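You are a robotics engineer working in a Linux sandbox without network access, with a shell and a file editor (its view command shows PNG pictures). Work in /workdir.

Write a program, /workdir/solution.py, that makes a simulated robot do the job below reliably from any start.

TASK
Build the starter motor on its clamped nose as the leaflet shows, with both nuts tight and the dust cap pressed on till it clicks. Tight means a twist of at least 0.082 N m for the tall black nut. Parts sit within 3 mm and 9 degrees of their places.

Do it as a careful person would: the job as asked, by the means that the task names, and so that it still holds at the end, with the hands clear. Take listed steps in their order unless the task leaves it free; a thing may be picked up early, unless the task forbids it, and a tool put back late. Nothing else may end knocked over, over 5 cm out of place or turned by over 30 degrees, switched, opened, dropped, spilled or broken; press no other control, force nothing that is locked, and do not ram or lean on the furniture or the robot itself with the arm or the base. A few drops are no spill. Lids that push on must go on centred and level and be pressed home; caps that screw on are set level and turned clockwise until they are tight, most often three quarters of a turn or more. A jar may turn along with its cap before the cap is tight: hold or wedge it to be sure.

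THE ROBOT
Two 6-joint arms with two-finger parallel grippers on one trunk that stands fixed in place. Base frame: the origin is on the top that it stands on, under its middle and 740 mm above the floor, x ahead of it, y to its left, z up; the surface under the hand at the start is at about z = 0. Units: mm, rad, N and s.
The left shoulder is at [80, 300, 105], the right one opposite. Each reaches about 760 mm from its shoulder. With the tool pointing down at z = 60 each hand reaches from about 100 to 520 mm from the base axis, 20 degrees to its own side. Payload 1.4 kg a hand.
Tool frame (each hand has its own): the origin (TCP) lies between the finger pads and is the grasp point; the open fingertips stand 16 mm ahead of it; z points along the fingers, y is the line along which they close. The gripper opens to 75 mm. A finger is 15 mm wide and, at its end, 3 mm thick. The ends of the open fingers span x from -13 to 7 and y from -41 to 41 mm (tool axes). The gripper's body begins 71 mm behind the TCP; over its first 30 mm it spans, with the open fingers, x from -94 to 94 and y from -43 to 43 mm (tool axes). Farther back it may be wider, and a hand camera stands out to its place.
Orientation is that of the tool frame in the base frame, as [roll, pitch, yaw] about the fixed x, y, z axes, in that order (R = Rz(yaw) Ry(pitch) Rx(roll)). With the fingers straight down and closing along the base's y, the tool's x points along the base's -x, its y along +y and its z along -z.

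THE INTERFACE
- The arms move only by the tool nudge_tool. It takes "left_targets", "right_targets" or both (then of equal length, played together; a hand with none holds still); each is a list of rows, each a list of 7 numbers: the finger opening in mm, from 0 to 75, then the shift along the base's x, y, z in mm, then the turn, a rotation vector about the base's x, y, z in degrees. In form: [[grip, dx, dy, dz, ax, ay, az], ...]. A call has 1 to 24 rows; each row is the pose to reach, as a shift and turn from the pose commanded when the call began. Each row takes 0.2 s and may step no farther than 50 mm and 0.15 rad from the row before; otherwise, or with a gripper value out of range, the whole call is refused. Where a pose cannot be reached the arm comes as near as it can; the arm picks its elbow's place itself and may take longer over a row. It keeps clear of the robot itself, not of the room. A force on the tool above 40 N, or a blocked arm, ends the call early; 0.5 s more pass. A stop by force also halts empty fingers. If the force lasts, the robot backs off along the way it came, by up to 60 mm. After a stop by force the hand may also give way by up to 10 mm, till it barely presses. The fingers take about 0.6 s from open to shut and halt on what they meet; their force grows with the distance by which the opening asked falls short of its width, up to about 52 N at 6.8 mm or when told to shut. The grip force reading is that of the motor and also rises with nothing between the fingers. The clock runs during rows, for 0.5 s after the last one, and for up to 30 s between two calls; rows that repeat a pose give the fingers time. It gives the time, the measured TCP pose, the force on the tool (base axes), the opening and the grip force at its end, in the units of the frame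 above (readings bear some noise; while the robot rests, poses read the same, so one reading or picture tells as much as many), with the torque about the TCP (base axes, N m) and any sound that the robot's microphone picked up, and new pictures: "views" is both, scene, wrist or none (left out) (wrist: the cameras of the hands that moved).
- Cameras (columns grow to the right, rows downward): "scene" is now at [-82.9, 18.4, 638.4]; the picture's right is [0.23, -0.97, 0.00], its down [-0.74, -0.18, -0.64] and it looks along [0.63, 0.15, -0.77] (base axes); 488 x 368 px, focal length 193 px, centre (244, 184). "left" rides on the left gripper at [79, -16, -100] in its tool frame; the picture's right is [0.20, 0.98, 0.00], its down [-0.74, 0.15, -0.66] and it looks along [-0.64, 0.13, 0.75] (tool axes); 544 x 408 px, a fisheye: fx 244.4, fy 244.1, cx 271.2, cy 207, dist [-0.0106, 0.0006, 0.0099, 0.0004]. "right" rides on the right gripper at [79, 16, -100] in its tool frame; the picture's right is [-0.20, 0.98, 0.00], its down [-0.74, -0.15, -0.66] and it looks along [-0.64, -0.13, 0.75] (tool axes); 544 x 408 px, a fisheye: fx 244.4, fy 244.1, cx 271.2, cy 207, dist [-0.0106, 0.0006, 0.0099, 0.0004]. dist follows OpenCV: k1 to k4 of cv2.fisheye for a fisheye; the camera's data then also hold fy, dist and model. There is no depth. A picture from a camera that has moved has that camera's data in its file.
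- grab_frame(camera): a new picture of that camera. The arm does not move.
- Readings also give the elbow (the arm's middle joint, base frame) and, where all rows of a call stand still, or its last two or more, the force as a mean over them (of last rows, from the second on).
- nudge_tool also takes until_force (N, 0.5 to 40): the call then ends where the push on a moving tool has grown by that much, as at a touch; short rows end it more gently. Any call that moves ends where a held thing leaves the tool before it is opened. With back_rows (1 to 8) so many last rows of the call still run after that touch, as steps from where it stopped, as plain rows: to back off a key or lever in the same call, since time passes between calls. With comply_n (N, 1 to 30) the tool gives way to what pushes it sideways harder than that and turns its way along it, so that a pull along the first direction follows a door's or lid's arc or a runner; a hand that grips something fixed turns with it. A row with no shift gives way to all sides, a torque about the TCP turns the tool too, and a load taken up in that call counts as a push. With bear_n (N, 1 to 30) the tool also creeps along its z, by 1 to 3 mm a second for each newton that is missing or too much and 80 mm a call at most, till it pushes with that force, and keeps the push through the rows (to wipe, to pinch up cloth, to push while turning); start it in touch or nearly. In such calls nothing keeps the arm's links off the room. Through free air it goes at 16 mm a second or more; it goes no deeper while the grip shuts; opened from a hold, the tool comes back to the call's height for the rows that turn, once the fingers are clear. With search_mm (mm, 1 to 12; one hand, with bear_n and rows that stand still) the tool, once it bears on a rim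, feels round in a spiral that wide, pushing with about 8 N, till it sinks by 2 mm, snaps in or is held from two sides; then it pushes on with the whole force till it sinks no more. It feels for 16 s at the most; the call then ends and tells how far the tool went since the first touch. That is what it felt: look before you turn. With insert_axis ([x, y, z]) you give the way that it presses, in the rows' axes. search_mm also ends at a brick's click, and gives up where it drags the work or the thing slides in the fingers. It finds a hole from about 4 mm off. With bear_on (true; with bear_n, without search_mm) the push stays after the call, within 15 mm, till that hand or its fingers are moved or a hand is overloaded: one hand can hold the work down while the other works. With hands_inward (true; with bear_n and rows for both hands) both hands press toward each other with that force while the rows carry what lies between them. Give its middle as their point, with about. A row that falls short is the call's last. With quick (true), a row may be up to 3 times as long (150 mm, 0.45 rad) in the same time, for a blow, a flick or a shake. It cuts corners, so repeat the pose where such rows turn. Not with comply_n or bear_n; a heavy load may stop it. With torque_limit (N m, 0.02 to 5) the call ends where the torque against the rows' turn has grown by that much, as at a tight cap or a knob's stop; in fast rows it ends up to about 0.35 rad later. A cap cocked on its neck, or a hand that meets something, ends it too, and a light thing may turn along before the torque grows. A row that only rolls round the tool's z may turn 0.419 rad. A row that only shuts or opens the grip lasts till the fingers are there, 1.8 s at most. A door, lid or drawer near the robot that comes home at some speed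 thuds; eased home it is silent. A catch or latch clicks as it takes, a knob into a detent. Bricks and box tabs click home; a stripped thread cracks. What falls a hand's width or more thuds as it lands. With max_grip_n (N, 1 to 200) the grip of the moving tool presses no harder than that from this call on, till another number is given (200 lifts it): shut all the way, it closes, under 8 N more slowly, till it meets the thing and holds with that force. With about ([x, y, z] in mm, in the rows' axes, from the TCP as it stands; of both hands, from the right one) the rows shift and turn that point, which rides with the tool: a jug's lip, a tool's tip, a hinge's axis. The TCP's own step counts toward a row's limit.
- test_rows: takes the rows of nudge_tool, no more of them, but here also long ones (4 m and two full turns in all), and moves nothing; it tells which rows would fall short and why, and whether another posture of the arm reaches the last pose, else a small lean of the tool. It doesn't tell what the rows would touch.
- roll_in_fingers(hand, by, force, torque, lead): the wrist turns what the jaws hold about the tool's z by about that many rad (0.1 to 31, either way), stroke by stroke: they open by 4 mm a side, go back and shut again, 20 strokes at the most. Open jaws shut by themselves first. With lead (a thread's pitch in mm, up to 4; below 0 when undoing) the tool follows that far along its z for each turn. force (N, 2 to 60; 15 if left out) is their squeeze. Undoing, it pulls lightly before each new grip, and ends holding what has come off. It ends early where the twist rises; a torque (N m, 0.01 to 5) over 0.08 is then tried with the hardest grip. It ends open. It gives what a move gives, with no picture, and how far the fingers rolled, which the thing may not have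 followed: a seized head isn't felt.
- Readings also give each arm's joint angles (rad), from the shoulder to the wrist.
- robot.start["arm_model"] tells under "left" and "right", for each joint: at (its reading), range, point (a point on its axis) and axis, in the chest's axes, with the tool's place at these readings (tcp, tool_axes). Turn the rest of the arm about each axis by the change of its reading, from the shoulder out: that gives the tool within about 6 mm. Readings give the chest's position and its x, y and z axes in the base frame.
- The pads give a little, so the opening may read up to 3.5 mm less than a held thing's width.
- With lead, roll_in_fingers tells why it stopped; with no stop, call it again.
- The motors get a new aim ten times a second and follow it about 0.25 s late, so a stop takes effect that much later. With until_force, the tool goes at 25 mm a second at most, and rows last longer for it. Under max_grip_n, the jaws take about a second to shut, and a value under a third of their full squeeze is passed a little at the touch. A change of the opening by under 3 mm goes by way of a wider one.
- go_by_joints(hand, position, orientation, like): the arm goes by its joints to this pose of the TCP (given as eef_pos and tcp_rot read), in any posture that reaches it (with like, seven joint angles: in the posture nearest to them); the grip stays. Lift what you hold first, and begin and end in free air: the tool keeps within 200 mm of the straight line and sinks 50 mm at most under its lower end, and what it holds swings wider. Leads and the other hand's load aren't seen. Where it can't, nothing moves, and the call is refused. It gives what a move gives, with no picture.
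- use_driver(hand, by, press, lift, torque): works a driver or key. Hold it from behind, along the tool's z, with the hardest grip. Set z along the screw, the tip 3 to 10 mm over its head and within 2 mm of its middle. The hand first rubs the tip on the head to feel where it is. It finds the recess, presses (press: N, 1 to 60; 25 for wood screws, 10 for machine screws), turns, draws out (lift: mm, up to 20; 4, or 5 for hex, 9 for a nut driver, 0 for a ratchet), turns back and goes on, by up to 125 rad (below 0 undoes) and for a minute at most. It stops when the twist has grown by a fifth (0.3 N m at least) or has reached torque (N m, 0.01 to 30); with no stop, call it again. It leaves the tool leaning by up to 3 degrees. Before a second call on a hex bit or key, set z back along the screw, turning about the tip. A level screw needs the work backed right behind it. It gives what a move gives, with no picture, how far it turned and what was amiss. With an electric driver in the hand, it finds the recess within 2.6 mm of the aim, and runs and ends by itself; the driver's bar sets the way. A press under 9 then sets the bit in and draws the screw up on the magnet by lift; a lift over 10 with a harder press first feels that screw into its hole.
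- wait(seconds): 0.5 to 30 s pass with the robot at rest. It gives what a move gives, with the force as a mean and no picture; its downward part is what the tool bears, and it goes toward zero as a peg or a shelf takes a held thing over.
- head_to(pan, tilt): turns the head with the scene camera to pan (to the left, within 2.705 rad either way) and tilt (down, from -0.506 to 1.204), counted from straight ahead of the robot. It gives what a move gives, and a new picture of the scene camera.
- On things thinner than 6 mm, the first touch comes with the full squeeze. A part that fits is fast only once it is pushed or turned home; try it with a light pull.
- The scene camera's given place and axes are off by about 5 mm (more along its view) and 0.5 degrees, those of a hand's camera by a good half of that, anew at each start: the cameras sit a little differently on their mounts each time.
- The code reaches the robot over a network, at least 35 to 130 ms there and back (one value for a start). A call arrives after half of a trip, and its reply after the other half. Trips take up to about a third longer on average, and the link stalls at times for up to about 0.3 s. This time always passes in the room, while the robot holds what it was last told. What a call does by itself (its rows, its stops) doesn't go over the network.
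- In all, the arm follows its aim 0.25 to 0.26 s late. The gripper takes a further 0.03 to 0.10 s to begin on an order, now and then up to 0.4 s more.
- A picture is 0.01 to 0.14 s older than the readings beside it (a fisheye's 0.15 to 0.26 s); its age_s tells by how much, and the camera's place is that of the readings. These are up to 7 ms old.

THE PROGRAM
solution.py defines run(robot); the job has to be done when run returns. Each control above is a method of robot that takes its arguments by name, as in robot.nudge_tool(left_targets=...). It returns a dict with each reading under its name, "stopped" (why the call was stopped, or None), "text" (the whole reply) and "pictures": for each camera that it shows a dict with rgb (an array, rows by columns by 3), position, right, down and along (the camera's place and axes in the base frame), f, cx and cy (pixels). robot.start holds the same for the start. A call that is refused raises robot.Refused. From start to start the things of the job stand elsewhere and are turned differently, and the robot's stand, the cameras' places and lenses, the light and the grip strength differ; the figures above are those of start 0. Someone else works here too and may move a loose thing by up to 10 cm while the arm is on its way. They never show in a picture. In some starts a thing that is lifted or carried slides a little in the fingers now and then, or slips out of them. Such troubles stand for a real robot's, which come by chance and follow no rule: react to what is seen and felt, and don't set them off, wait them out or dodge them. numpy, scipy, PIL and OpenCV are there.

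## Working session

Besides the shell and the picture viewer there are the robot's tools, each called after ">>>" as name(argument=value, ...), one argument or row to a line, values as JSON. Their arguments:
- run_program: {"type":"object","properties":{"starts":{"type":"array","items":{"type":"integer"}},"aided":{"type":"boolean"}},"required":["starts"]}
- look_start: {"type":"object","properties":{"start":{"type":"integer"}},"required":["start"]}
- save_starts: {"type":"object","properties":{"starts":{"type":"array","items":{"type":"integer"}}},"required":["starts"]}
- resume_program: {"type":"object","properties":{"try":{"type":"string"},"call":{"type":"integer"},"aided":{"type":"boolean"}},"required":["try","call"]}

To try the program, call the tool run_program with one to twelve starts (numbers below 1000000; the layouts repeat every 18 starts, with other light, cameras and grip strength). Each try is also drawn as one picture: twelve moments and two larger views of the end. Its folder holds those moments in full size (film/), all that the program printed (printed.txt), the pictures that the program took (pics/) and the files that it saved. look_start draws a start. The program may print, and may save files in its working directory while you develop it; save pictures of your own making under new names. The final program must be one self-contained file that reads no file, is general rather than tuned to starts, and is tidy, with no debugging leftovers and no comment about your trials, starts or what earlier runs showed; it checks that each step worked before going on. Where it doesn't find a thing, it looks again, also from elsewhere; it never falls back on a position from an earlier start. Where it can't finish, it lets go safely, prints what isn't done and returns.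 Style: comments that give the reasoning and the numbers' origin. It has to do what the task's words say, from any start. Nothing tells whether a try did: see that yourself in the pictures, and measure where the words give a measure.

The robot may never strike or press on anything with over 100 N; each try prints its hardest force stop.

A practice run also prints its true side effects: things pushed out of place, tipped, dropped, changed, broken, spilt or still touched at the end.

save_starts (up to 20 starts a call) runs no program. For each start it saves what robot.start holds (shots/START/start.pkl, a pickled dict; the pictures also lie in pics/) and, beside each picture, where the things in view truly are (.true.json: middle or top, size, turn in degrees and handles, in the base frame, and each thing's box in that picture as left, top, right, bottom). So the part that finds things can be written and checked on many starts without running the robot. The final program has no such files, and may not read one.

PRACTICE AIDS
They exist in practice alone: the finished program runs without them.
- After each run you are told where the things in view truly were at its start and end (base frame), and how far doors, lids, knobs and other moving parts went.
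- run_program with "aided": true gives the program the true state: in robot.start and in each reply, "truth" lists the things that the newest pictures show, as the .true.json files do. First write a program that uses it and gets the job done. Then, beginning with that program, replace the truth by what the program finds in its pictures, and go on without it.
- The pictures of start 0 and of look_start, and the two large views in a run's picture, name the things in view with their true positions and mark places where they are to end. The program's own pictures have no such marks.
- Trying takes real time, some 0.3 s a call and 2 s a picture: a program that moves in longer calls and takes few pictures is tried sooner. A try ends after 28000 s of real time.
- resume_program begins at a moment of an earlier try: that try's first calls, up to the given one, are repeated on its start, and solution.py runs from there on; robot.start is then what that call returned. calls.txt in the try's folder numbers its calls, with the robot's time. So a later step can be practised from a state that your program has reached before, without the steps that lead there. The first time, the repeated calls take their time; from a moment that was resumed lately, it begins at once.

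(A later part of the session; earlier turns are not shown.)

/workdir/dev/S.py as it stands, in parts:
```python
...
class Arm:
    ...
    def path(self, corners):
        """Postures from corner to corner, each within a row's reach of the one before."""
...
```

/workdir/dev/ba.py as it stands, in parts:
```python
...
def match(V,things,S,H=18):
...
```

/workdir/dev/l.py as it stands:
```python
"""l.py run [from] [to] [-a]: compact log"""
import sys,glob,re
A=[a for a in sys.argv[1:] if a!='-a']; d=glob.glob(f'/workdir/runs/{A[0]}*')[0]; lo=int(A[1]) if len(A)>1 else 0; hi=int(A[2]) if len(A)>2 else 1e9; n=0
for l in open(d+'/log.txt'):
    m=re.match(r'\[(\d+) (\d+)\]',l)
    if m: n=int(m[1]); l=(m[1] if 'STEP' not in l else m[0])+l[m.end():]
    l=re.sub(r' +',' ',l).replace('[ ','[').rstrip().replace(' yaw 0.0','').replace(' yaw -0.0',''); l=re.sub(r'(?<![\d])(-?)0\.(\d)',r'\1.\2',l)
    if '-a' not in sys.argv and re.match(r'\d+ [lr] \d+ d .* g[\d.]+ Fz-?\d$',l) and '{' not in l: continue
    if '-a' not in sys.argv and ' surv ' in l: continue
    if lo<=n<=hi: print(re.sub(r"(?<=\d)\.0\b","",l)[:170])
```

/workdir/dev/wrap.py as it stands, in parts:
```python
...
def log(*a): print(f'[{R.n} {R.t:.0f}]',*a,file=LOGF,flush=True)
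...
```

>>> run_program(
  starts=[199,200,201,202,203,204,205,206,207,211,212,215],
)

```text
start 199: the program ran to its end; ended at 1331 s after 1005 calls; force stops 0; side effects: none; picture: runs/051_start199/film.png
truly, at the start (base frame, mm): large black bearing middle [125.0, -66.0, 5.0], turned -37.0 degrees; green starter gasket middle [171.0, 252.0, 12.0], turned -88.0 degrees; starter armature middle [347.0, 213.0, 54.0], turned 93.0 degrees; black magnet can middle [416.0, 293.0, 25.0], turned -90.0 degrees; brown brush plate middle [159.0, 124.0, 5.0], turned 100.0 degrees; carbon brush middle [364.0, 123.0, 8.0], turned 154.0 degrees; carbon brush middle [366.0, -242.0, 8.0], turned -29.0 degrees; red thrust washer middle [274.0, -111.0, 15.0], turned -104.0 degrees; alloy end cover middle [372.0, -124.0, 14.0], turned -67.0 degrees; small blue bearing middle [366.0, -284.0, 5.0], turned 37.0 degrees; steel stud washer middle [263.0, -153.0, 15.0], turned -104.0 degrees; steel stud washer middle [253.0, -196.0, 15.0], turned -104.0 degrees; tall black nut middle [337.0, 33.0, 6.0], turned 157.0 degrees; tall black nut middle [528.0, -243.0, 6.0], turned 148.0 degrees; orange dust cap middle [94.0, -141.0, 7.0], turned 137.0 degrees; five-pole core middle [335.0, -426.0, 6.0], turned -76.0 degrees
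truly, at the end (base frame, mm): green starter gasket middle [248.0, 30.0, 51.0], turned -90.0 degrees; black magnet can middle [249.0, 30.0, 77.0], turned -120.0 degrees; brown brush plate middle [248.0, 30.0, 106.0], turned 90.0 degrees; alloy end cover middle [248.0, 30.0, 118.0], turned -91.0 degrees; steel stud washer middle [249.0, -6.0, 129.0], turned -108.0 degrees; steel stud washer middle [249.0, 66.0, 129.0], turned -123.0 degrees; tall black nut middle [248.0, -6.0, 135.0], turned 63.0 degrees; tall black nut middle [248.0, 66.0, 135.0], turned -150.0 degrees; orange dust cap middle [248.0, 30.0, 135.0], turned 166.0 degrees; copper lighting coil middle [223.0, -395.0, 15.0], turned 177.0 degrees; copper lighting coil middle [163.0, -360.0, 15.0], turned 174.0 degrees; green charging coil middle [163.0, -430.0, 15.0], turned -177.0 degrees; green charging coil middle [223.0, -465.0, 15.0], turned -173.0 degrees; gasket rest middle [171.0, 252.0, 6.0], turned -88.0 degrees; five-pole core middle [335.0, -426.0, 6.0], turned -76.0 degrees; cream source coil middle [164.0, -500.0, 18.0], turned -176.0 degrees
128 fingers missed the green starter gasket
1003 The motor is built.

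start 200: the program ran to its end; ended at 1365 s after 1018 calls; force stops 0; side effects: none; picture: runs/051_start200/film.png
truly, at the start (base frame, mm): large black bearing middle [449.0, 161.0, 5.0], turned 49.0 degrees; green starter gasket middle [257.0, 391.0, 12.0], turned -106.0 degrees; starter armature middle [275.0, 264.0, 54.0], turned -108.0 degrees; black magnet can middle [167.0, 180.0, 25.0], turned 177.0 degrees; brown brush plate middle [471.0, 285.0, 5.0], turned 95.0 degrees; carbon brush middle [345.0, -117.0, 8.0], turned -34.0 degrees; carbon brush middle [322.0, 290.0, 8.0], turned -176.0 degrees; carbon brush middle [352.0, 26.0, 8.0], turned 58.0 degrees; alloy end cover middle [240.0, 78.0, 14.0], turned -83.0 degrees; small blue bearing middle [489.0, 45.0, 5.0], turned 124.0 degrees; steel stud washer middle [278.0, -53.0, 15.0], turned -113.0 degrees; tall black nut middle [389.0, -188.0, 6.0], turned -75.0 degrees; tall black nut middle [307.0, -226.0, 6.0], turned 122.0 degrees; orange dust cap middle [469.0, -112.0, 7.0], turned 109.0 degrees; armature holder middle [378.0, 285.0, 16.0], turned -90.0 degrees; five-pole core middle [435.0, -326.0, 6.0], turned -76.0 degrees
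truly, at the end (base frame, mm): green starter gasket middle [347.0, 130.0, 51.0], turned 90.0 degrees; black magnet can middle [349.0, 130.0, 77.0], turned -121.0 degrees; brown brush plate middle [348.0, 130.0, 106.0], turned 90.0 degrees; alloy end cover middle [347.0, 130.0, 118.0], turned -90.0 degrees; steel stud washer middle [347.0, 166.0, 129.0], turned -38.0 degrees; steel stud washer middle [347.0, 94.0, 129.0], turned -116.0 degrees; tall black nut middle [348.0, 94.0, 135.0], turned -92.0 degrees; tall black nut middle [348.0, 166.0, 135.0], turned 114.0 degrees; orange dust cap middle [347.0, 130.0, 135.0], turned 112.0 degrees; green charging coil middle [263.0, -330.0, 15.0], turned -177.0 degrees; cream source coil middle [264.0, -400.0, 18.0], turned -176.0 degrees; gasket rest middle [257.0, 391.0, 6.0], turned -106.0 degrees; copper lighting coil middle [263.0, -260.0, 15.0], turned 174.0 degrees; green charging coil middle [323.0, -365.0, 15.0], turned -173.0 degrees; copper lighting coil middle [323.0, -295.0, 15.0], turned 177.0 degrees; armature holder middle [378.0, 285.0, 16.0], turned -90.0 degrees
1016 The motor is built.

start 201: the program ran to its end; ended at 1433 s after 1026 calls; force stops 0; side effects: none; picture: runs/051_start201/film.png
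truly, at the start (base frame, mm): large black bearing middle [492.0, -8.0, 5.0], turned -117.0 degrees; green starter gasket middle [220.0, 289.0, 12.0], turned -110.0 degrees; starter armature middle [282.0, -57.0, 54.0], turned -28.0 degrees; black magnet can middle [194.0, 184.0, 25.0], turned 105.0 degrees; brown brush plate middle [396.0, 288.0, 5.0], turned -164.0 degrees; carbon brush middle [340.0, -281.0, 8.0], turned -113.0 degrees; carbon brush middle [281.0, -162.0, 8.0], turned 57.0 degrees; carbon brush middle [297.0, 110.0, 8.0], turned 111.0 degrees; red thrust washer middle [394.0, -89.0, 15.0], turned -123.0 degrees; alloy end cover middle [135.0, -51.0, 14.0], turned -51.0 degrees; small blue bearing middle [487.0, -92.0, 5.0], turned 79.0 degrees; steel stud washer middle [370.0, -127.0, 15.0], turned -123.0 degrees; steel stud washer middle [347.0, -164.0, 15.0], turned -123.0 degrees; tall black nut middle [500.0, 127.0, 6.0], turned 24.0 degrees; tall black nut middle [550.0, -218.0, 6.0], turned 106.0 degrees; orange dust cap middle [227.0, -158.0, 7.0], turned -86.0 degrees
truly, at the end (base frame, mm): green starter gasket middle [348.0, 29.0, 51.0], turned 90.0 degrees; black magnet can middle [348.0, 29.0, 77.0], turned 89.0 degrees; brown brush plate middle [348.0, 30.0, 106.0], turned 90.0 degrees; alloy end cover middle [348.0, 30.0, 118.0], turned -90.0 degrees; steel stud washer middle [347.0, -6.0, 129.0], turned -125.0 degrees; steel stud washer middle [347.0, 66.0, 129.0], turned -111.0 degrees; tall black nut middle [348.0, 66.0, 135.0], turned -61.0 degrees; tall black nut middle [348.0, -6.0, 135.0], turned 27.0 degrees; orange dust cap middle [348.0, 30.0, 135.0], turned -57.0 degrees; copper lighting coil middle [263.0,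 -360.0, 15.0], turned 174.0 degrees; green charging coil middle [263.0, -430.0, 15.0], turned -177.0 degrees; gasket rest middle [220.0, 289.0, 6.0], turned -110.0 degrees; copper lighting coil middle [323.0, -395.0, 15.0], turned 177.0 degrees; green charging coil middle [323.0, -465.0, 15.0], turned -173.0 degrees; cream source coil middle [264.0, -500.0, 18.0], turned -176.0 degrees; armature holder middle [378.0, 185.0, 16.0], turned -90.0 degrees
304 carbon brush isn't where it was
1024 The motor is built.

start 202: the program ran to its end; ended at 1415 s after 1038 calls; force stops 0; side effects: none; picture: runs/051_start202/film.png
truly, at the start (base frame, mm): large black bearing middle [254.0, -119.0, 5.0], turned -170.0 degrees; green starter gasket middle [336.0, 291.0, 12.0], turned -94.0 degrees; starter armature middle [314.0, -55.0, 54.0], turned -120.0 degrees; black magnet can middle [489.0, 309.0, 25.0], turned -81.0 degrees; brown brush plate middle [158.0, 117.0, 5.0], turned 145.0 degrees; carbon brush middle [434.0, -33.0, 8.0], turned -160.0 degrees; carbon brush middle [369.0, -83.0, 8.0], turned -79.0 degrees; red thrust washer middle [314.0, -141.0, 15.0], turned -84.0 degrees; alloy end cover middle [446.0, -108.0, 14.0], turned -40.0 degrees; small blue bearing middle [105.0, -67.0, 5.0], turned 179.0 degrees; steel stud washer middle [318.0, -185.0, 15.0], turned -84.0 degrees; steel stud washer middle [323.0, -229.0, 15.0], turned -84.0 degrees; tall black nut middle [308.0, 116.0, 6.0], turned 90.0 degrees; orange dust cap middle [433.0, -238.0, 7.0], turned -92.0 degrees; gasket rest middle [336.0, 291.0, 6.0], turned -94.0 degrees; armature holder middle [378.0, 185.0, 16.0], turned -90.0 degrees
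truly, at the end (base frame, mm): green starter gasket middle [348.0, 30.0, 51.0], turned -90.0 degrees; starter armature middle [348.0, 30.0, 86.0], turned -91.0 degrees; black magnet can middle [348.0, 30.0, 77.0], turned -142.0 degrees; brown brush plate middle [348.0, 30.0, 106.0], turned 90.0 degrees; alloy end cover middle [349.0, 30.0, 118.0], turned -90.0 degrees; small blue bearing middle [348.0, 30.0, 132.0], turned -137.0 degrees; steel stud washer middle [349.0, -6.0, 129.0], turned -118.0 degrees; steel stud washer middle [349.0, 66.0, 129.0], turned -57.0 degrees; tall black nut middle [348.0, -6.0, 135.0], turned 47.0 degrees; tall black nut middle [348.0, 66.0, 135.0], turned 154.0 degrees; orange dust cap middle [349.0, 30.0, 135.0], turned -48.0 degrees; copper lighting coil middle [263.0, -360.0, 15.0], turned 174.0 degrees; green charging coil middle [263.0, -430.0, 15.0], turned -177.0 degrees; copper lighting coil middle [323.0, -395.0, 15.0], turned 177.0 degrees; cream source coil middle [264.0, -500.0, 18.0], turned -176.0 degrees; green charging coil middle [323.0, -465.0, 15.0], turned -173.0 degrees
1036 The motor is built.

start 203: the program ran to its end; ended at 1506 s after 1119 calls; force stops 0; side effects: none; picture: runs/051_start203/film.png
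truly, at the start (base frame, mm): large black bearing middle [368.0, 293.0, 5.0], turned 115.0 degrees; green starter gasket middle [246.0, 288.0, 12.0], turned -93.0 degrees; starter armature middle [314.0, -25.0, 60.0], turned -164.0 degrees; black magnet can middle [478.0, -51.0, 25.0], turned -175.0 degrees; brown brush plate middle [145.0, 0.0, 5.0], turned -52.0 degrees; carbon brush middle [403.0, -94.0, 8.0], turned -135.0 degrees; red thrust washer middle [253.0, -100.0, 15.0], turned -75.0 degrees; alloy end cover middle [435.0, -174.0, 14.0], turned 151.0 degrees; small blue bearing middle [464.0, 55.0, 5.0], turned -95.0 degrees; steel stud washer middle [265.0, -143.0, 15.0], turned -75.0 degrees; steel stud washer middle [276.0, -185.0, 15.0], turned -75.0 degrees; tall black nut middle [472.0, -272.0, 6.0], turned -59.0 degrees; tall black nut middle [437.0, 130.0, 6.0], turned 51.0 degrees; orange dust cap middle [170.0, -186.0, 7.0], turned 171.0 degrees; armature holder middle [378.0, 185.0, 16.0], turned -90.0 degrees; copper lighting coil middle [323.0, -395.0, 15.0], turned 177.0 degrees
truly, at the end (base frame, mm): green starter gasket middle [348.0, 31.0, 51.0], turned -90.0 degrees; black magnet can middle [349.0, 30.0, 77.0], turned -114.0 degrees; brown brush plate middle [349.0, 30.0, 106.0], turned -90.0 degrees; alloy end cover middle [349.0, 30.0, 118.0], turned -90.0 degrees; steel stud washer middle [349.0, 66.0, 129.0], turned -35.0 degrees; steel stud washer middle [349.0, -6.0, 129.0], turned -109.0 degrees; tall black nut middle [348.0, -6.0, 135.0], turned -131.0 degrees; tall black nut middle [348.0, 66.0, 135.0], turned 27.0 degrees; orange dust cap middle [349.0, 30.0, 135.0], turned 170.0 degrees; copper lighting coil middle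 [263.0, -360.0, 15.0], turned 174.0 degrees; green charging coil middle [263.0, -430.0, 15.0], turned -177.0 degrees; gasket rest middle [246.0, 288.0, 6.0], turned -93.0 degrees; copper lighting coil middle [323.0, -395.0, 15.0], turned 177.0 degrees; green charging coil middle [323.0, -465.0, 15.0], turned -173.0 degrees; cream source coil middle [264.0, -500.0, 18.0], turned -176.0 degrees; pegged washer holder middle [265.0, -143.0, 9.0], turned -75.0 degrees
99 ing again: stopped in row 15 (left hand): the held thing left the tool
296 fingers missed the black magnet can
305 black magnet can isn't where it was
1117 The motor is built.

start 204: the program ran to its end; ended at 1396 s after 1142 calls; force stops 0; side effects: none; picture: runs/051_start204/film.png
truly, at the start (base frame, mm): large black bearing middle [433.0, -30.0, 5.0], turned 128.0 degrees; green starter gasket middle [310.0, 299.0, 12.0], turned -89.0 degrees; starter armature middle [265.0, 22.0, 54.0], turned 137.0 degrees; black magnet can middle [508.0, 319.0, 25.0], turned -65.0 degrees; brown brush plate middle [107.0, 148.0, 5.0], turned 35.0 degrees; carbon brush middle [415.0, -239.0, 8.0], turned 141.0 degrees; carbon brush middle [492.0, 74.0, 8.0], turned 64.0 degrees; carbon brush middle [360.0, 110.0, 8.0], turned 8.0 degrees; carbon brush middle [319.0, -270.0, 8.0], turned 104.0 degrees; red thrust washer middle [281.0, -102.0, 15.0], turned -117.0 degrees; alloy end cover middle [433.0, -144.0, 14.0], turned -150.0 degrees; small blue bearing middle [498.0, -315.0, 5.0], turned -30.0 degrees; steel stud washer middle [260.0, -141.0, 15.0], turned -117.0 degrees; steel stud washer middle [240.0, -180.0, 15.0], turned -117.0 degrees; tall black nut middle [431.0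, 97.0, 6.0], turned 149.0 degrees; tall black nut middle [326.0, 120.0, 6.0], turned 128.0 degrees
truly, at the end (base frame, mm): green starter gasket middle [348.0, 30.0, 51.0], turned -89.0 degrees; starter armature middle [348.0, 30.0, 86.0], turned 149.0 degrees; black magnet can middle [349.0, 30.0, 77.0], turned -126.0 degrees; brown brush plate middle [348.0, 29.0, 106.0], turned -90.0 degrees; alloy end cover middle [349.0, 30.0, 118.0], turned -90.0 degrees; small blue bearing middle [349.0, 30.0, 132.0], turned 14.0 degrees; steel stud washer middle [349.0, 66.0, 129.0], turned -62.0 degrees; steel stud washer middle [349.0, -6.0, 129.0], turned -135.0 degrees; tall black nut middle [348.0, 66.0, 135.0], turned 146.0 degrees; tall black nut middle [348.0, -6.0, 135.0], turned 58.0 degrees; orange dust cap middle [349.0, 30.0, 135.0], turned 132.0 degrees; copper lighting coil middle [263.0, -360.0, 15.0], turned 174.0 degrees; green charging coil middle [263.0, -430.0, 15.0], turned -177.0 degrees; copper lighting coil middle [323.0, -395.0, 15.0], turned 177.0 degrees; gasket rest middle [310.0, 299.0, 6.0], turned -89.0 degrees; green charging coil middle [323.0, -465.0, 15.0], turned -173.0 degrees
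1140 The motor is built.

start 205: the program ran to its end; ended at 1529 s after 1129 calls; force stops 0; side effects: none; picture: runs/051_start205/film.png
truly, at the start (base frame, mm): large black bearing middle [240.0, 158.0, 5.0], turned -173.0 degrees; green starter gasket middle [248.0, 273.0, 12.0], turned -89.0 degrees; starter armature middle [480.0, 83.0, 54.0], turned 150.0 degrees; black magnet can middle [444.0, 292.0, 25.0], turned -163.0 degrees; brown brush plate middle [478.0, 191.0, 5.0], turned -79.0 degrees; carbon brush middle [420.0, -195.0, 8.0], turned 133.0 degrees; carbon brush middle [596.0, -242.0, 8.0], turned 106.0 degrees; carbon brush middle [410.0, 13.0, 8.0], turned 166.0 degrees; carbon brush middle [264.0, 102.0, 8.0], turned 81.0 degrees; red thrust washer middle [258.0, -144.0, 15.0], turned -85.0 degrees; alloy end cover middle [424.0, -121.0, 14.0], turned -88.0 degrees; steel stud washer middle [262.0, -188.0, 15.0], turned -85.0 degrees; steel stud washer middle [266.0, -231.0, 15.0], turned -85.0 degrees; tall black nut middle [478.0, -78.0, 6.0], turned -31.0 degrees; tall black nut middle [447.0, 4.0, 6.0], turned 148.0 degrees; orange dust cap middle [495.0, -26.0, 7.0], turned 169.0 degrees
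truly, at the end (base frame, mm): green starter gasket middle [348.0, 30.0, 51.0], turned -91.0 degrees; black magnet can middle [349.0, 30.0, 77.0], turned 124.0 degrees; brown brush plate middle [348.0, 29.0, 106.0], turned -90.0 degrees; alloy end cover middle [348.0, 30.0, 118.0], turned -90.0 degrees; steel stud washer middle [347.0, -6.0, 129.0], turned -70.0 degrees; steel stud washer middle [347.0, 66.0, 129.0], turned -123.0 degrees; tall black nut middle [348.0, 66.0, 135.0], turned -67.0 degrees; tall black nut middle [348.0, -6.0, 135.0], turned 93.0 degrees; orange dust cap middle [348.0, 30.0, 135.0], turned 126.0 degrees; copper lighting coil middle [263.0, -360.0, 15.0], turned 174.0 degrees; green charging coil middle [263.0, -430.0, 15.0], turned -177.0 degrees; gasket rest middle [248.0, 273.0, 6.0], turned -89.0 degrees; copper lighting coil middle [323.0, -395.0, 15.0], turned 177.0 degrees; cream source coil middle [264.0, -500.0, 18.0], turned -176.0 degrees; green charging coil middle [323.0, -465.0, 15.0], turned -173.0 degrees; pegged washer holder middle [262.0, -187.0, 9.0], turned -85.0 degrees
441 carbon brush has turned
1127 The motor is built.

start 206: the program ran to its end; ended at 1248 s after 934 calls; force stops 0; side effects: none; picture: runs/051_start206/film.png
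truly, at the start (base frame, mm): large black bearing middle [200.0, 485.0, 5.0], turned -14.0 degrees; green starter gasket middle [268.0, 558.0, 12.0], turned -90.0 degrees; starter armature middle [431.0, 170.0, 54.0], turned -50.0 degrees; black magnet can middle [108.0, 535.0, 25.0], turned 50.0 degrees; brown brush plate middle [198.0, 383.0, 5.0], turned -41.0 degrees; carbon brush middle [499.0, 41.0, 8.0], turned 136.0 degrees; carbon brush middle [464.0, 309.0, 8.0], turned 2.0 degrees; carbon brush middle [274.0, 383.0, 8.0], turned 159.0 degrees; red thrust washer middle [352.0, 127.0, 15.0], turned -94.0 degrees; alloy end cover middle [125.0, 163.0, 14.0], turned 65.0 degrees; small blue bearing middle [420.0, 89.0, 5.0], turned 54.0 degrees; steel stud washer middle [350.0, 83.0, 15.0], turned -94.0 degrees; steel stud washer middle [347.0, 39.0, 15.0], turned -94.0 degrees; tall black nut middle [285.0, 480.0, 6.0], turned 51.0 degrees; tall black nut middle [452.0, 21.0, 6.0], turned 138.0 degrees; orange dust cap middle [322.0, 193.0, 7.0], turned 112.0 degrees
truly, at the end (base frame, mm): green starter gasket middle [349.0, 330.0, 51.0], turned -90.0 degrees; black magnet can middle [348.0, 330.0, 77.0], turned 34.0 degrees; brown brush plate middle [348.0, 330.0, 106.0], turned -90.0 degrees; alloy end cover middle [349.0, 330.0, 118.0], turned -90.0 degrees; steel stud washer middle [349.0, 366.0, 129.0], turned 6.0 degrees; steel stud washer middle [349.0, 294.0, 129.0], turned -4.0 degrees; tall black nut middle [348.0, 366.0, 135.0], turned 26.0 degrees; tall black nut middle [348.0, 294.0, 135.0], turned 61.0 degrees; orange dust cap middle [349.0, 330.0, 135.0], turned 141.0 degrees; cream source coil middle [264.0, -200.0, 18.0], turned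 -176.0 degrees; green charging coil middle [323.0, -165.0, 15.0], turned -173.0 degrees; armature holder middle [378.0, 485.0, 16.0], turned -90.0 degrees; green charging coil middle [263.0, -130.0, 15.0], turned -177.0 degrees; gasket rest middle [268.0, 558.0, 6.0], turned -90.0 degrees; slotted washer holder middle [273.0, -565.0, 7.0], turned -90.0 degrees; drilled pin holder middle [363.0, -565.0, 9.0], turned -90.0 degrees
932 The motor is built.

start 207: the program ran to its end; ended at 1494 s after 1134 calls; force stops 0; side effects: none; picture: runs/051_start207/film.png
truly, at the start (base frame, mm): large black bearing middle [255.0, 177.0, 5.0], turned 150.0 degrees; green starter gasket middle [158.0, 158.0, 12.0], turned -103.0 degrees; starter armature middle [408.0, 39.0, 19.0], turned -49.0 degrees; black magnet can middle [555.0, 316.0, 25.0], turned 161.0 degrees; brown brush plate middle [495.0, -6.0, 5.0], turned -114.0 degrees; carbon brush middle [305.0, -190.0, 8.0], turned 153.0 degrees; carbon brush middle [373.0, -101.0, 8.0], turned 40.0 degrees; carbon brush middle [501.0, -183.0, 8.0], turned -16.0 degrees; carbon brush middle [256.0, -74.0, 8.0], turned 139.0 degrees; red thrust washer middle [412.0, -155.0, 15.0], turned -87.0 degrees; alloy end cover middle [149.0, 24.0, 14.0], turned -128.0 degrees; small blue bearing middle [498.0, -270.0, 5.0], turned 142.0 degrees; steel stud washer middle [414.0, -199.0, 15.0], turned -87.0 degrees; steel stud washer middle [417.0, -243.0, 15.0], turned -87.0 degrees; tall black nut middle [303.0, -116.0, 6.0], turned -72.0 degrees; tall black nut middle [307.0, -255.0, 6.0], turned 69.0 degrees
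truly, at the end (base frame, mm): green starter gasket middle [347.0, 30.0, 51.0], turned -90.0 degrees; starter armature middle [348.0, 30.0, 86.0], turned -74.0 degrees; black magnet can middle [348.0, 30.0, 77.0], turned 101.0 degrees; brown brush plate middle [348.0, 30.0, 106.0], turned -91.0 degrees; alloy end cover middle [348.0, 30.0, 118.0], turned -90.0 degrees; small blue bearing middle [348.0, 30.0, 132.0], turned -177.0 degrees; steel stud washer middle [347.0, 66.0, 129.0], turned -29.0 degrees; steel stud washer middle [347.0, -6.0, 129.0], turned -76.0 degrees; tall black nut middle [348.0, -6.0, 135.0], turned -87.0 degrees; tall black nut middle [348.0, 66.0, 135.0], turned -5.0 degrees; orange dust cap middle [348.0, 30.0, 135.0], turned 111.0 degrees; copper lighting coil middle [263.0, -360.0, 15.0], turned 174.0 degrees; green charging coil middle [263.0, -430.0, 15.0], turned -177.0 degrees; copper lighting coil middle [323.0, -395.0, 15.0], turned 177.0 degrees; green charging coil middle [323.0, -465.0, 15.0], turned -173.0 degrees; cream source coil middle [264.0, -500.0, 18.0], turned -176.0 degrees
1132 The motor is built.

start 211: the program ran to its end; ended at 856 s after 661 calls; force stops 0; side effects: none; picture: runs/051_start211/film.png
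truly, at the start (base frame, mm): large black bearing middle [249.0, 48.0, 5.0], turned 40.0 degrees; green starter gasket middle [272.0, 253.0, 12.0], turned -111.0 degrees; starter armature middle [402.0, 305.0, 54.0], turned 18.0 degrees; black magnet can middle [531.0, 361.0, 25.0], turned 134.0 degrees; brown brush plate middle [457.0, 17.0, 5.0], turned 96.0 degrees; carbon brush middle [313.0, 137.0, 8.0], turned -163.0 degrees; carbon brush middle [384.0, -311.0, 8.0], turned -55.0 degrees; carbon brush middle [292.0, -55.0, 8.0], turned -151.0 degrees; carbon brush middle [332.0, -120.0, 8.0], turned -149.0 degrees; alloy end cover middle [436.0, -103.0, 14.0], turned -76.0 degrees; small blue bearing middle [175.0, -324.0, 5.0], turned 112.0 degrees; tall black nut middle [334.0, -233.0, 6.0], turned 92.0 degrees; orange dust cap middle [397.0, -193.0, 7.0], turned 122.0 degrees; armature holder middle [378.0, 185.0, 16.0], turned -90.0 degrees; copper lighting coil middle [323.0, -395.0, 15.0], turned 177.0 degrees; five-pole core middle [435.0, -426.0, 6.0], turned -76.0 degrees
truly, at the end (base frame, mm): green starter gasket middle [348.0, 30.0, 51.0], turned 90.0 degrees; starter armature middle [348.0, 30.0, 86.0], turned -56.0 degrees; black magnet can middle [348.0, 30.0, 77.0], turned 74.0 degrees; brown brush plate middle [348.0, 29.0, 107.0], turned 90.0 degrees; alloy end cover middle [436.0, -103.0, 14.0], turned -76.0 degrees; small blue bearing middle [175.0, -324.0, 5.0], turned 112.0 degrees; tall black nut middle [334.0, -233.0, 6.0], turned 92.0 degrees; orange dust cap middle [397.0, -193.0, 7.0], turned 122.0 degrees; copper lighting coil middle [263.0, -360.0, 15.0], turned 174.0 degrees; green charging coil middle [263.0, -430.0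, 15.0], turned -177.0 degrees; copper lighting coil middle [323.0, -395.0, 15.0], turned 177.0 degrees; gasket rest middle [272.0, 253.0, 6.0], turned -111.0 degrees; green charging coil middle [323.0, -465.0, 15.0], turned -173.0 degrees; cream source coil middle [264.0, -500.0, 18.0], turned -176.0 degrees; pegged washer holder middle [209.0, -166.0, 9.0], turned -104.0 degrees; armature holder middle [378.0, 185.0, 16.0], turned -90.0 degrees
246 carbon brush isn't where it was
390 carbon brush isn't home
659  tall black nut, tall black nut, orange dust cap, tightening the nuts.

start 212: the program ran to its end; ended at 1637 s after 1376 calls; force stops 0; side effects: none; picture: runs/051_start212/film.png
truly, at the start (base frame, mm): large black bearing middle [425.0, 105.0, 5.0], turned 134.0 degrees; green starter gasket middle [181.0, 295.0, 12.0], turned -97.0 degrees; starter armature middle [384.0, 13.0, 54.0], turned 1.0 degrees; black magnet can middle [414.0, 260.0, 25.0], turned -164.0 degrees; brown brush plate middle [506.0, 347.0, 5.0], turned 91.0 degrees; carbon brush middle [359.0, 166.0, 8.0], turned 20.0 degrees; carbon brush middle [345.0, -48.0, 8.0], turned -117.0 degrees; carbon brush middle [415.0, -185.0, 8.0], turned -178.0 degrees; red thrust washer middle [300.0, -76.0, 15.0], turned -97.0 degrees; alloy end cover middle [422.0, -114.0, 14.0], turned -174.0 degrees; small blue bearing middle [184.0, -5.0, 5.0], turned -7.0 degrees; steel stud washer middle [294.0, -119.0, 15.0], turned -97.0 degrees; steel stud washer middle [289.0, -163.0, 15.0], turned -97.0 degrees; tall black nut middle [380.0, -179.0, 6.0], turned -172.0 degrees; orange dust cap middle [496.0, -256.0, 7.0], turned -164.0 degrees; five-pole core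 middle [385.0, -376.0, 6.0], turned -76.0 degrees
truly, at the end (base frame, mm): green starter gasket middle [299.0, 80.0, 51.0], turned -90.0 degrees; starter armature middle [298.0, 80.0, 86.0], turned 28.0 degrees; black magnet can middle [298.0, 80.0, 77.0], turned 149.0 degrees; brown brush plate middle [299.0, 80.0, 106.0], turned 90.0 degrees; alloy end cover middle [298.0, 80.0, 118.0], turned -91.0 degrees; small blue bearing middle [298.0, 80.0, 132.0], turned -10.0 degrees; steel stud washer middle [299.0, 116.0, 129.0], turned -57.0 degrees; steel stud washer middle [299.0, 44.0, 129.0], turned -72.0 degrees; tall black nut middle [298.0, 116.0, 135.0], turned -83.0 degrees; tall black nut middle [298.0, 44.0, 135.0], turned 115.0 degrees; orange dust cap middle [298.0, 80.0, 135.0], turned -17.0 degrees; copper lighting coil middle [213.0, -310.0, 15.0], turned 174.0 degrees; green charging coil middle [213.0, -380.0, 15.0], turned -177.0 degrees; copper lighting coil middle [273.0, -345.0, 15.0], turned 177.0 degrees; gasket rest middle [181.0, 295.0, 6.0], turned -97.0 degrees; green charging coil middle [273.0, -415.0, 15.0], turned -173.0 degrees
157 left arm finds no way
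178 fingers missed the green starter gasket
635 carbon brush won't go in
1323 orange dust cap isn't where it was
1374 The motor is built.

start 215: the program ran to its end; ended at 1559 s after 1239 calls; force stops 0; side effects: none; picture: runs/051_start215/film.png
truly, at the start (base frame, mm): large black bearing middle [140.0, -30.0, 5.0], turned 125.0 degrees; green starter gasket middle [286.0, 299.0, 12.0], turned -84.0 degrees; starter armature middle [336.0, -28.0, 60.0], turned -48.0 degrees; black magnet can middle [130.0, 207.0, 25.0], turned 25.0 degrees; brown brush plate middle [427.0, 153.0, 5.0], turned 87.0 degrees; carbon brush middle [384.0, -29.0, 8.0], turned 69.0 degrees; carbon brush middle [451.0, -68.0, 8.0], turned -105.0 degrees; carbon brush middle [305.0, 120.0, 8.0], turned -154.0 degrees; carbon brush middle [432.0, 46.0, 8.0], turned -129.0 degrees; red thrust washer middle [353.0, -163.0, 15.0], turned -77.0 degrees; alloy end cover middle [196.0, 98.0, 14.0], turned -167.0 degrees; small blue bearing middle [195.0, -240.0, 5.0], turned 53.0 degrees; steel stud washer middle [362.0, -205.0, 15.0], turned -77.0 degrees; steel stud washer middle [372.0, -248.0, 15.0], turned -77.0 degrees; tall black nut middle [251.0, -102.0, 6.0], turned 57.0 degrees; orange dust cap middle [279.0, -242.0, 7.0], turned -68.0 degrees
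truly, at the end (base frame, mm): green starter gasket middle [298.0, 30.0, 51.0], turned -90.0 degrees; starter armature middle [298.0, 30.0, 86.0], turned -110.0 degrees; black magnet can middle [298.0, 30.0, 77.0], turned -52.0 degrees; brown brush plate middle [298.0, 30.0, 106.0], turned 90.0 degrees; alloy end cover middle [298.0, 30.0, 118.0], turned -91.0 degrees; small blue bearing middle [298.0, 30.0, 132.0], turned 1.0 degrees; steel stud washer middle [297.0, -6.0, 129.0], turned -114.0 degrees; steel stud washer middle [297.0, 66.0, 129.0], turned -66.0 degrees; tall black nut middle [298.0, 66.0, 135.0], turned -6.0 degrees; tall black nut middle [298.0, -6.0, 135.0], turned 142.0 degrees; orange dust cap middle [298.0, 30.0, 135.0], turned -25.0 degrees; copper lighting coil middle [213.0, -360.0, 15.0], turned 174.0 degrees; copper lighting coil middle [273.0, -395.0, 15.0], turned 177.0 degrees; green charging coil middle [213.0, -430.0, 15.0], turned -177.0 degrees; green charging coil middle [273.0, -465.0, 15.0], turned -173.0 degrees; gasket rest middle [286.0, 299.0, 6.0], turned -84.0 degrees
90 large black bearing isn't where it was
1237 The motor is built.
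```

```bash
cd /workdir/dev; python l.py 051_start211 350 420 | grep -v BARRED | cut -c1-150 | head -50; grep -n "SEAT\|STEP" ../runs/051_start211/log.txt | cut -c1-80 | tail -14; cat m.py | head -20
```

```text
355 find carbon brush 7 [278 -116 7]
359 plan 5 left cost 2.3 lean 25
364 rival 53
364 rival 47
364 rival 23
364 like [278.5 -115.4 7.4] [.9 .2 .0] 2 L53 s53 p92
370 load [2.2 .1 .5] [.1 -.0 1.5] s43
373 line_up m.6/40 [-5 2.1 27] rot[-.2 -.3 1.9]
375 line_up m.5/44 [1.2 .2 11.7]
375 load [-2.1 -.1 -5.6] [.0 .1 .1] s21 [-.9 .1 6.1]
377 line_up m.4/39 [1.4 .3 11.1]
379 line_up m.6/40 [.9 .3 11.4]
381 peck m.6/42 [-1.5 -.7 2.7]
383 sink m.6/42 [-.1 -.5 -.7]
386 g m1.5/37
388 g m.8/33
390 g m.4/36
390 SEAT None s-4
390 PRINT Trying again: the carbon brush isn't home
[390 486] STEP 8 carbon brush cpu 68
416 find carbon brush 7
100:[175 226] STEP 3 black magnet can cpu 48
124:[203 262]    SEAT ok s47
125:[203 262] STEP 4 brown brush plate cpu 50
157:[238 305]    SEAT ok s40
158:[238 305] STEP 5 carbon brush cpu 57
168:[246 315] STEP 5 carbon brush cpu 58
201:[279 352]    SEAT ok s27
202:[279 352] STEP 6 carbon brush cpu 60
228:[305 382]    SEAT ok s22
229:[305 382] STEP 7 carbon brush cpu 62
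257:[333 413]    SEAT ok s32
258:[333 413] STEP 8 carbon brush cpu 64
301:[390 486]    SEAT None s-4
303:[390 486] STEP 8 carbon brush cpu 68
"""m.py run n1 n2 ... : montage of dbg crops (or a-b range)"""
import sys,cv2,glob,os,numpy as np
d=glob.glob(f'/workdir/runs/{sys.argv[1]}*')[0]; fs=sorted(glob.glob(d+'/dbg/*.png')); sel=[]
for a in sys.argv[2:]:
    lo,hi=(a.split('-')*2)[:2] if '-' not in a else a.split('-'); sel+=[f for f in fs if int(lo)<=int(os.path.basename(f)[:4])<=int(hi)]
ims=[cv2.imread(f) for f in sel][:12]; n=min(4,len(ims)); ims+=[0*ims[0]]*(-len(ims)%n)
cv2.imwrite('/workdir/tmp/a.png',np.vstack([np.hstack(ims[i:i+n]) for i in range(0,len(ims),n)]))
```

```bash
cd /workdir/dev; rm -f ../tmp/a.png; python m.py 051_start211 364-390; python l.py 051_start211 364 392 -a | cut -c1-110
```

```text
364 rival 53
364 rival 47
364 rival 23
364 like [278.5 -115.4 7.4] [.9 .2 .0] 2 L53 s53 p92
365 l 4 d [2.3 .3 -19.3] 2 g23.8 Fz-0
366 l 3 d [-.0 -.5 -9.8] 0 g23.8 Fz0
367 l 3 d [.1 -.3 1.2] 0 g23.8 Fz-2
368 l 2 d [.0 .0 .0] 0 g6.9 Fz0
369 l 5 d [.1 1 30.3] 0 g6.9 Fz1
370 load [2.2 .1 .5] [.1 -.0 1.5] s43
372 l 18 d [51.4 166.3 96.8] 74 g6.9 Fz2
373 line_up m.6/40 [-5 2.1 27] rot[-.2 -.3 1.9]
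374 l 5 d [2.4 -4.3 -16.9] 2 g6.9 Fz-2
375 line_up m.5/44 [1.2 .2 11.7]
375 load [-2.1 -.1 -5.6] [.0 .1 .1] s21 [-.9 .1 6.1]
376 l 3 d [.9 -1.2 4.7] 0 g6.9 Fz-2
377 line_up m.4/39 [1.4 .3 11.1]
378 l 3 d [-.3 .4 -.6] 0 g6.9 Fz0
379 line_up m.6/40 [.9 .3 11.4]
380 l 4 d [-.6 -.1 -8.7] 0 g6.9 Fz3
381 peck m.6/42 [-1.5 -.7 2.7]
382 l 3 d [-.4 .9 -3.8] 0 g6.9 Fz2
383 sink m.6/42 [-.1 -.5 -.7]
384 l 2 d [.0 .0 .0] 0 g11.9 Fz1
385 l 4 d [-1.2 .7 14.4] 0 g11.9 Fz-2
386 g m1.5/37
387 l 8 d [28.4 26.1 20.7] 0 g11.9 Fz-3
388 g m.8/33
389 l 10 d [-57.7 -54.4 1.3] 0 g11.9 Fz-1
390 g m.4/36
390 SEAT None s-4
390 PRINT Trying again: the carbon brush isn't home
[390 486] STEP 8 carbon brush cpu 68
392 l 19 d [7 108.3 43] 120 g11.9 Fz-1
```

View /workdir/tmp/a.png

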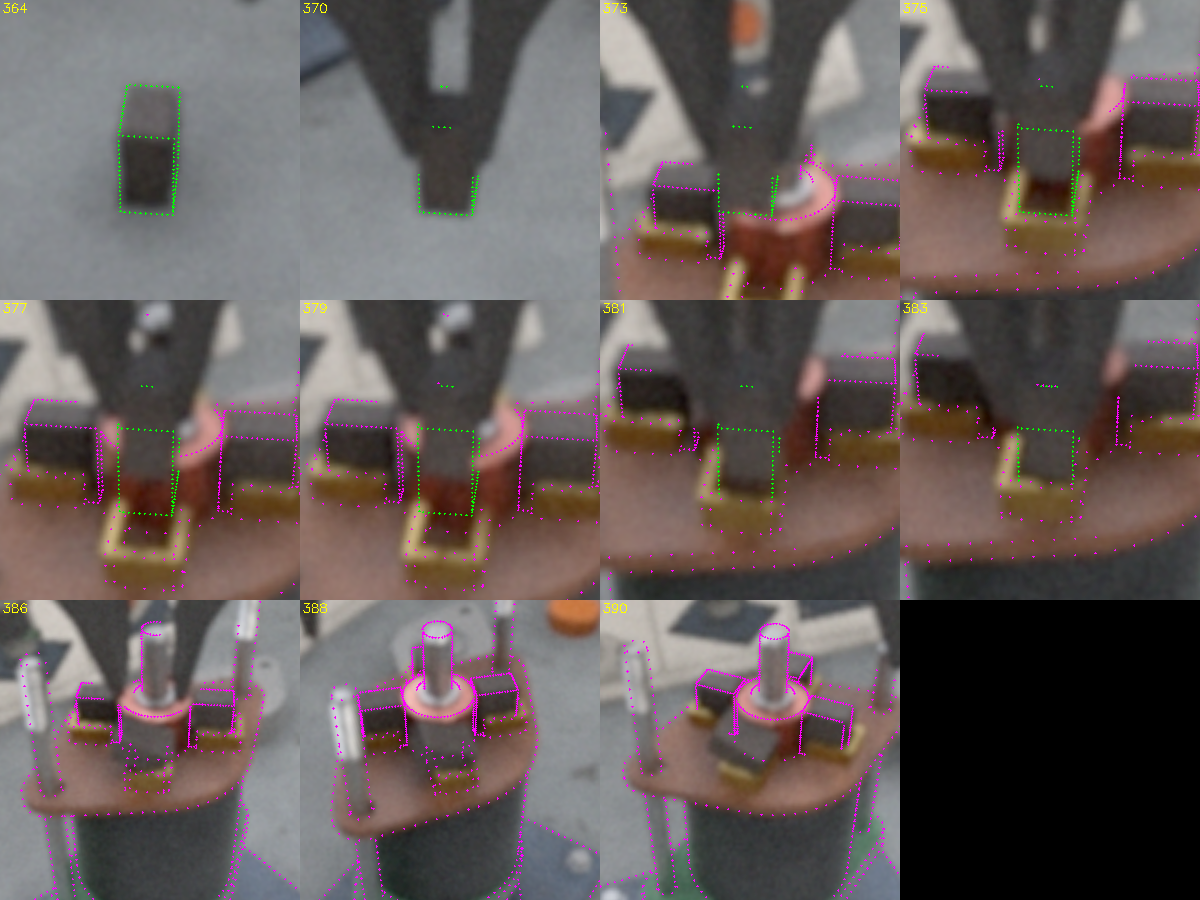

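```bash
cd /workdir/dev; cat > t19.py <<'EOF'
import glob,re,os,numpy as np,sys
n=0
for d in sorted(glob.glob('/workdir/runs/0[345]*')):
    run=os.path.basename(d)
    if run<sys.argv[1] or not os.path.exists(d+'/log.txt'): continue
    L=open(d+'/log.txt').read().split('\n')
    for i,l in enumerate(L):
        if 'STEP' in l: name=' '.join(l.split()[4:-2])[-13:]; k=0
        m=re.match(r'\[(\d+) \d+\]\s+load \[(.*?)\] \[(.*?)\] s(-?\d+)',l)
        if m:
            k+=1; v=np.array(m[2].split(),float); r=np.array(m[3].split(),float)
            if k>1 and (np.linalg.norm(v)>1.5 or np.linalg.norm(r)>4) or np.linalg.norm(v)>4.5:
                end=next((x for x in L[i:] if 'SEAT' in x or 'PRINT' in x or 'STEP' in x),'')
                print(run[:3]+run[9:].rjust(4),m[1],name,k,v,r,'s'+m[4],'|',re.sub(r' +',' ',end)[:32])
EOF
python t19.py 039 | head -60; cat t_load.py | head -40
```

```text
039 129 635 n brush plate 1 [ 4.7  0.2 -1.4] [-0.1  0.1  0.2] s47 | [648 828] SEAT ok s39
039 129 721 carbon brush 2 [ 1.  -0.2 -4.6] [-0.1  0.   0.1] s25 | [730 915] SEAT ok s22
039 131 330 carbon brush 2 [-0.2  0.3 -6.2] [ 0.1  0.2 -0. ] s25 | [339 384] SEAT ok s27
039 134 168 rter armature 2 [-0.8  0.2 -1.3] [0.1 0.  0. ] s27 | [178 213] SEAT ok s29
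039 135 566 loy end cover 2 [-0.7  0.1 -0.6] [0.  0.1 4. ] s56 | [587 681] SEAT ok s39
039 139 162 rter armature 2 [ 2.4 -0.1 -2. ] [-0.1 -1.4  0. ] s35 | [174 210] SEAT ok s34
040 148 713 thrust washer 1 [3.2 0.4 3.8] [ 0.   0.6 -0. ] s55 | [716 915] PRINT Trying again: te
040 148 753 thrust washer 1 [3.2 1.7 3.8] [0.  0.9 0. ] s42 | [788 993] SEAT ok s19
041 172 487 loy end cover 2 [-2.1 -0.1  0.4] [ 0.2 -0.2 -1. ] s54 | [500 572] SEAT ok s50
041 178 188 rter armature 1 [-4.3  0.3 -7.8] [0.  7.3 0. ] s25 | [196 257] STEP 2 starter armatur
041 178 210 rter armature 1 [ 2.  -0.5 -4.8] [ 0.  -1.6 -0. ] s30 | [315 368] PRINT Trying again: th
046 183 113 black bearing 1 [ 5.3 -0.8  1.3] [-0.1  0.7 -0. ] s36 | [117 145] PRINT Trying again: te
047 190 335 rter armature 1 [-4.4 -0.1 -9.5] [ 0.1 11.5  0. ] s40 | [342 449] STEP 2 starter armatur
047 197 269 tarter gasket 1 [ 6.6  0.1 -0.2] [-0.   0.5 -0.3] s58 | [271 341] PRINT Trying again: st
047 197 311 tarter gasket 2 [ 1.4  0.2 -0.8] [ 0.1 -0.4  0.3] s65 | [321 401] SEAT ok s42
050 181 272 tarter gasket 1 [ 6.1  0.1 -0.7] [0.1 0.4 0.1] s62 | [298 329] SEAT ok s44
051 199 202 ck magnet can 2 [-2.   0.1 -7.2] [ 0.1  1.1 -0. ] s59 | [214 257] SEAT ok s37
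051 199 262 n brush plate 2 [-0.1  0.  -0.1] [ 0.   7.3 -0. ] s45 | [305 354] SEAT ok s45
051 200 194 rter armature 2 [ 1.4  0.2 -1.7] [ 0.  -0.1  0. ] s33 | [204 249] SEAT ok s36
051 201 349 carbon brush 2 [ 1.3 -0.5 -5.7] [-0.2  0.2  0. ] s28 | [361 433] SEAT ok s34
051 201 462 loy end cover 2 [-1.5 -0.  -0.4] [-0.2 -0.7 -2.9] s47 | [478 574] SEAT ok s37
051 202 243 n brush plate 1 [ 5.3  0.1 -1. ] [-0.   0.  -0.1] s45 | [260 319] SEAT ok s38
051 203 348 ck magnet can 2 [-0.7  0.1 -2.1] [0.1 0.2 0. ] s55 | [358 437] SEAT ok s33
051 204 323 n brush plate 2 [ 2.2  0.3 -1.4] [-0.1 -0.4  0.1] s38 | [335 321] SEAT ok s33
051 207 414 carbon brush 2 [-0.  0. -6.] [-0.1  0.1 -0.1] s23 | [425 507] SEAT ok s34
051 211 375 carbon brush 2 [-2.1 -0.1 -5.6] [0.  0.1 0.1] s21 | [390 486] SEAT None s-4
"""replay all in-hand sightings"""
from dv import *
import re,os
def cases(run):
    d=glob.glob(f'/workdir/runs/{run}*')[0]; L=[l for l in open(d+'/log.txt') if l[0]=='[']; ref=None; prev=None; out=[]; state=0
    for i,l in enumerate(L):
        n=int(l[1:].split()[0]); w=l.split(']',1)[1].split()
        if not w: continue
        if w[0]=='like': ref=None; state=0
        if w[0]=='load' and ref is None: ref=n; state=0
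        if w[0]=='line_up':
            if state==0: prev=n; state=1
            elif state==1: out.append((ref,prev,n)); state=2
        if w[0]=='peck': state=0
    return out
def both(held,views,others=()):
    for view in views: view.pose=views[-1].pose
    kind,tool=held.kind,views[-1].tool
    pose, pads, axes = tool @ held.pose, apply(tool, [0, 0, 13]), turn(Z, yaw_of(tool))
    def refined(start, doubt):
        freedom = np.kron(np.eye(2), axes[:3, :3]) * doubt * (1, 1, 1, 1, 1, bool(kind.symmetry))
        end = fit([Thing(kind, start)], views, pads, freedom) @ start
        return score([Thing(kind, end)], views, ()), end
    def searched(axis, most, slant, doubt):
        angles = np.linspace(-most, most, 1 + 2 * int(1.5 * most * kind.size))
        shifts = apply(axes @ turn(Y, slant) @ turn(X, (axis == Y) * np.pi / 2), disc(6, 0.5))
        return refined(best_pose(kind, about(pads, axes @ turn(axis, angles) @ axes.T) @ pose, views, shifts, (), 0.01 * length(shifts) + 0.3 * abs(angles)[:, None]), doubt)
    return score([Thing(kind,pose)],views,()),refined(pose, (0.1, 0.2, 0.1, 0.003, 0.015, 0.005)),searched(Y, 0.3, 0, (0.7, 0.5, 0.7, 0.01, 0.03, 0.02)),pose,axes
def mask_of(v,L):
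    m=np.zeros(v.rgb.shape[:2],np.uint8)
    for p in v.project(visible_edges(v,[L],())[0]): cv2.circle(m,tuple(p.round().astype(int).tolist()),2,1,-1)
    return m>0
def same(v0,L0,v):
    m=mask_of(v0,L0); a=np.float32(v0.edges)[m]; c=np.zeros((9,9))
    for i in range(9):
        for j in range(9):
            b=np.float32(np.roll(v.edges,(4-i,4-j),(0,1)))[m]; c[i,j]=(a*b).sum()/np.sqrt((a*a).sum()*(b*b).sum())
    i,j=np.unravel_index(c.argmax(),c.shape); return c[4,4],c.max(),(i-4,j-4)
if __name__=='__main__':
  for run in sys.argv[1:]:
```

```bash
cd /workdir/dev; rm -f ../tmp/a.png; python - <<'EOF'
import cv2,numpy as np
R='/workdir/runs/'
ims=[cv2.imread(f'{R}{r}/dbg/{n+k:04d}.png') for k in (-2,0) for r,n in (('039_start129',721),('039_start131',330),('051_start201',349),('051_start207',414))]
cv2.imwrite('/workdir/tmp/a.png',np.vstack([np.hstack(ims[:4]),np.hstack(ims[4:])]))
EOF
```

```text
(no output)
```

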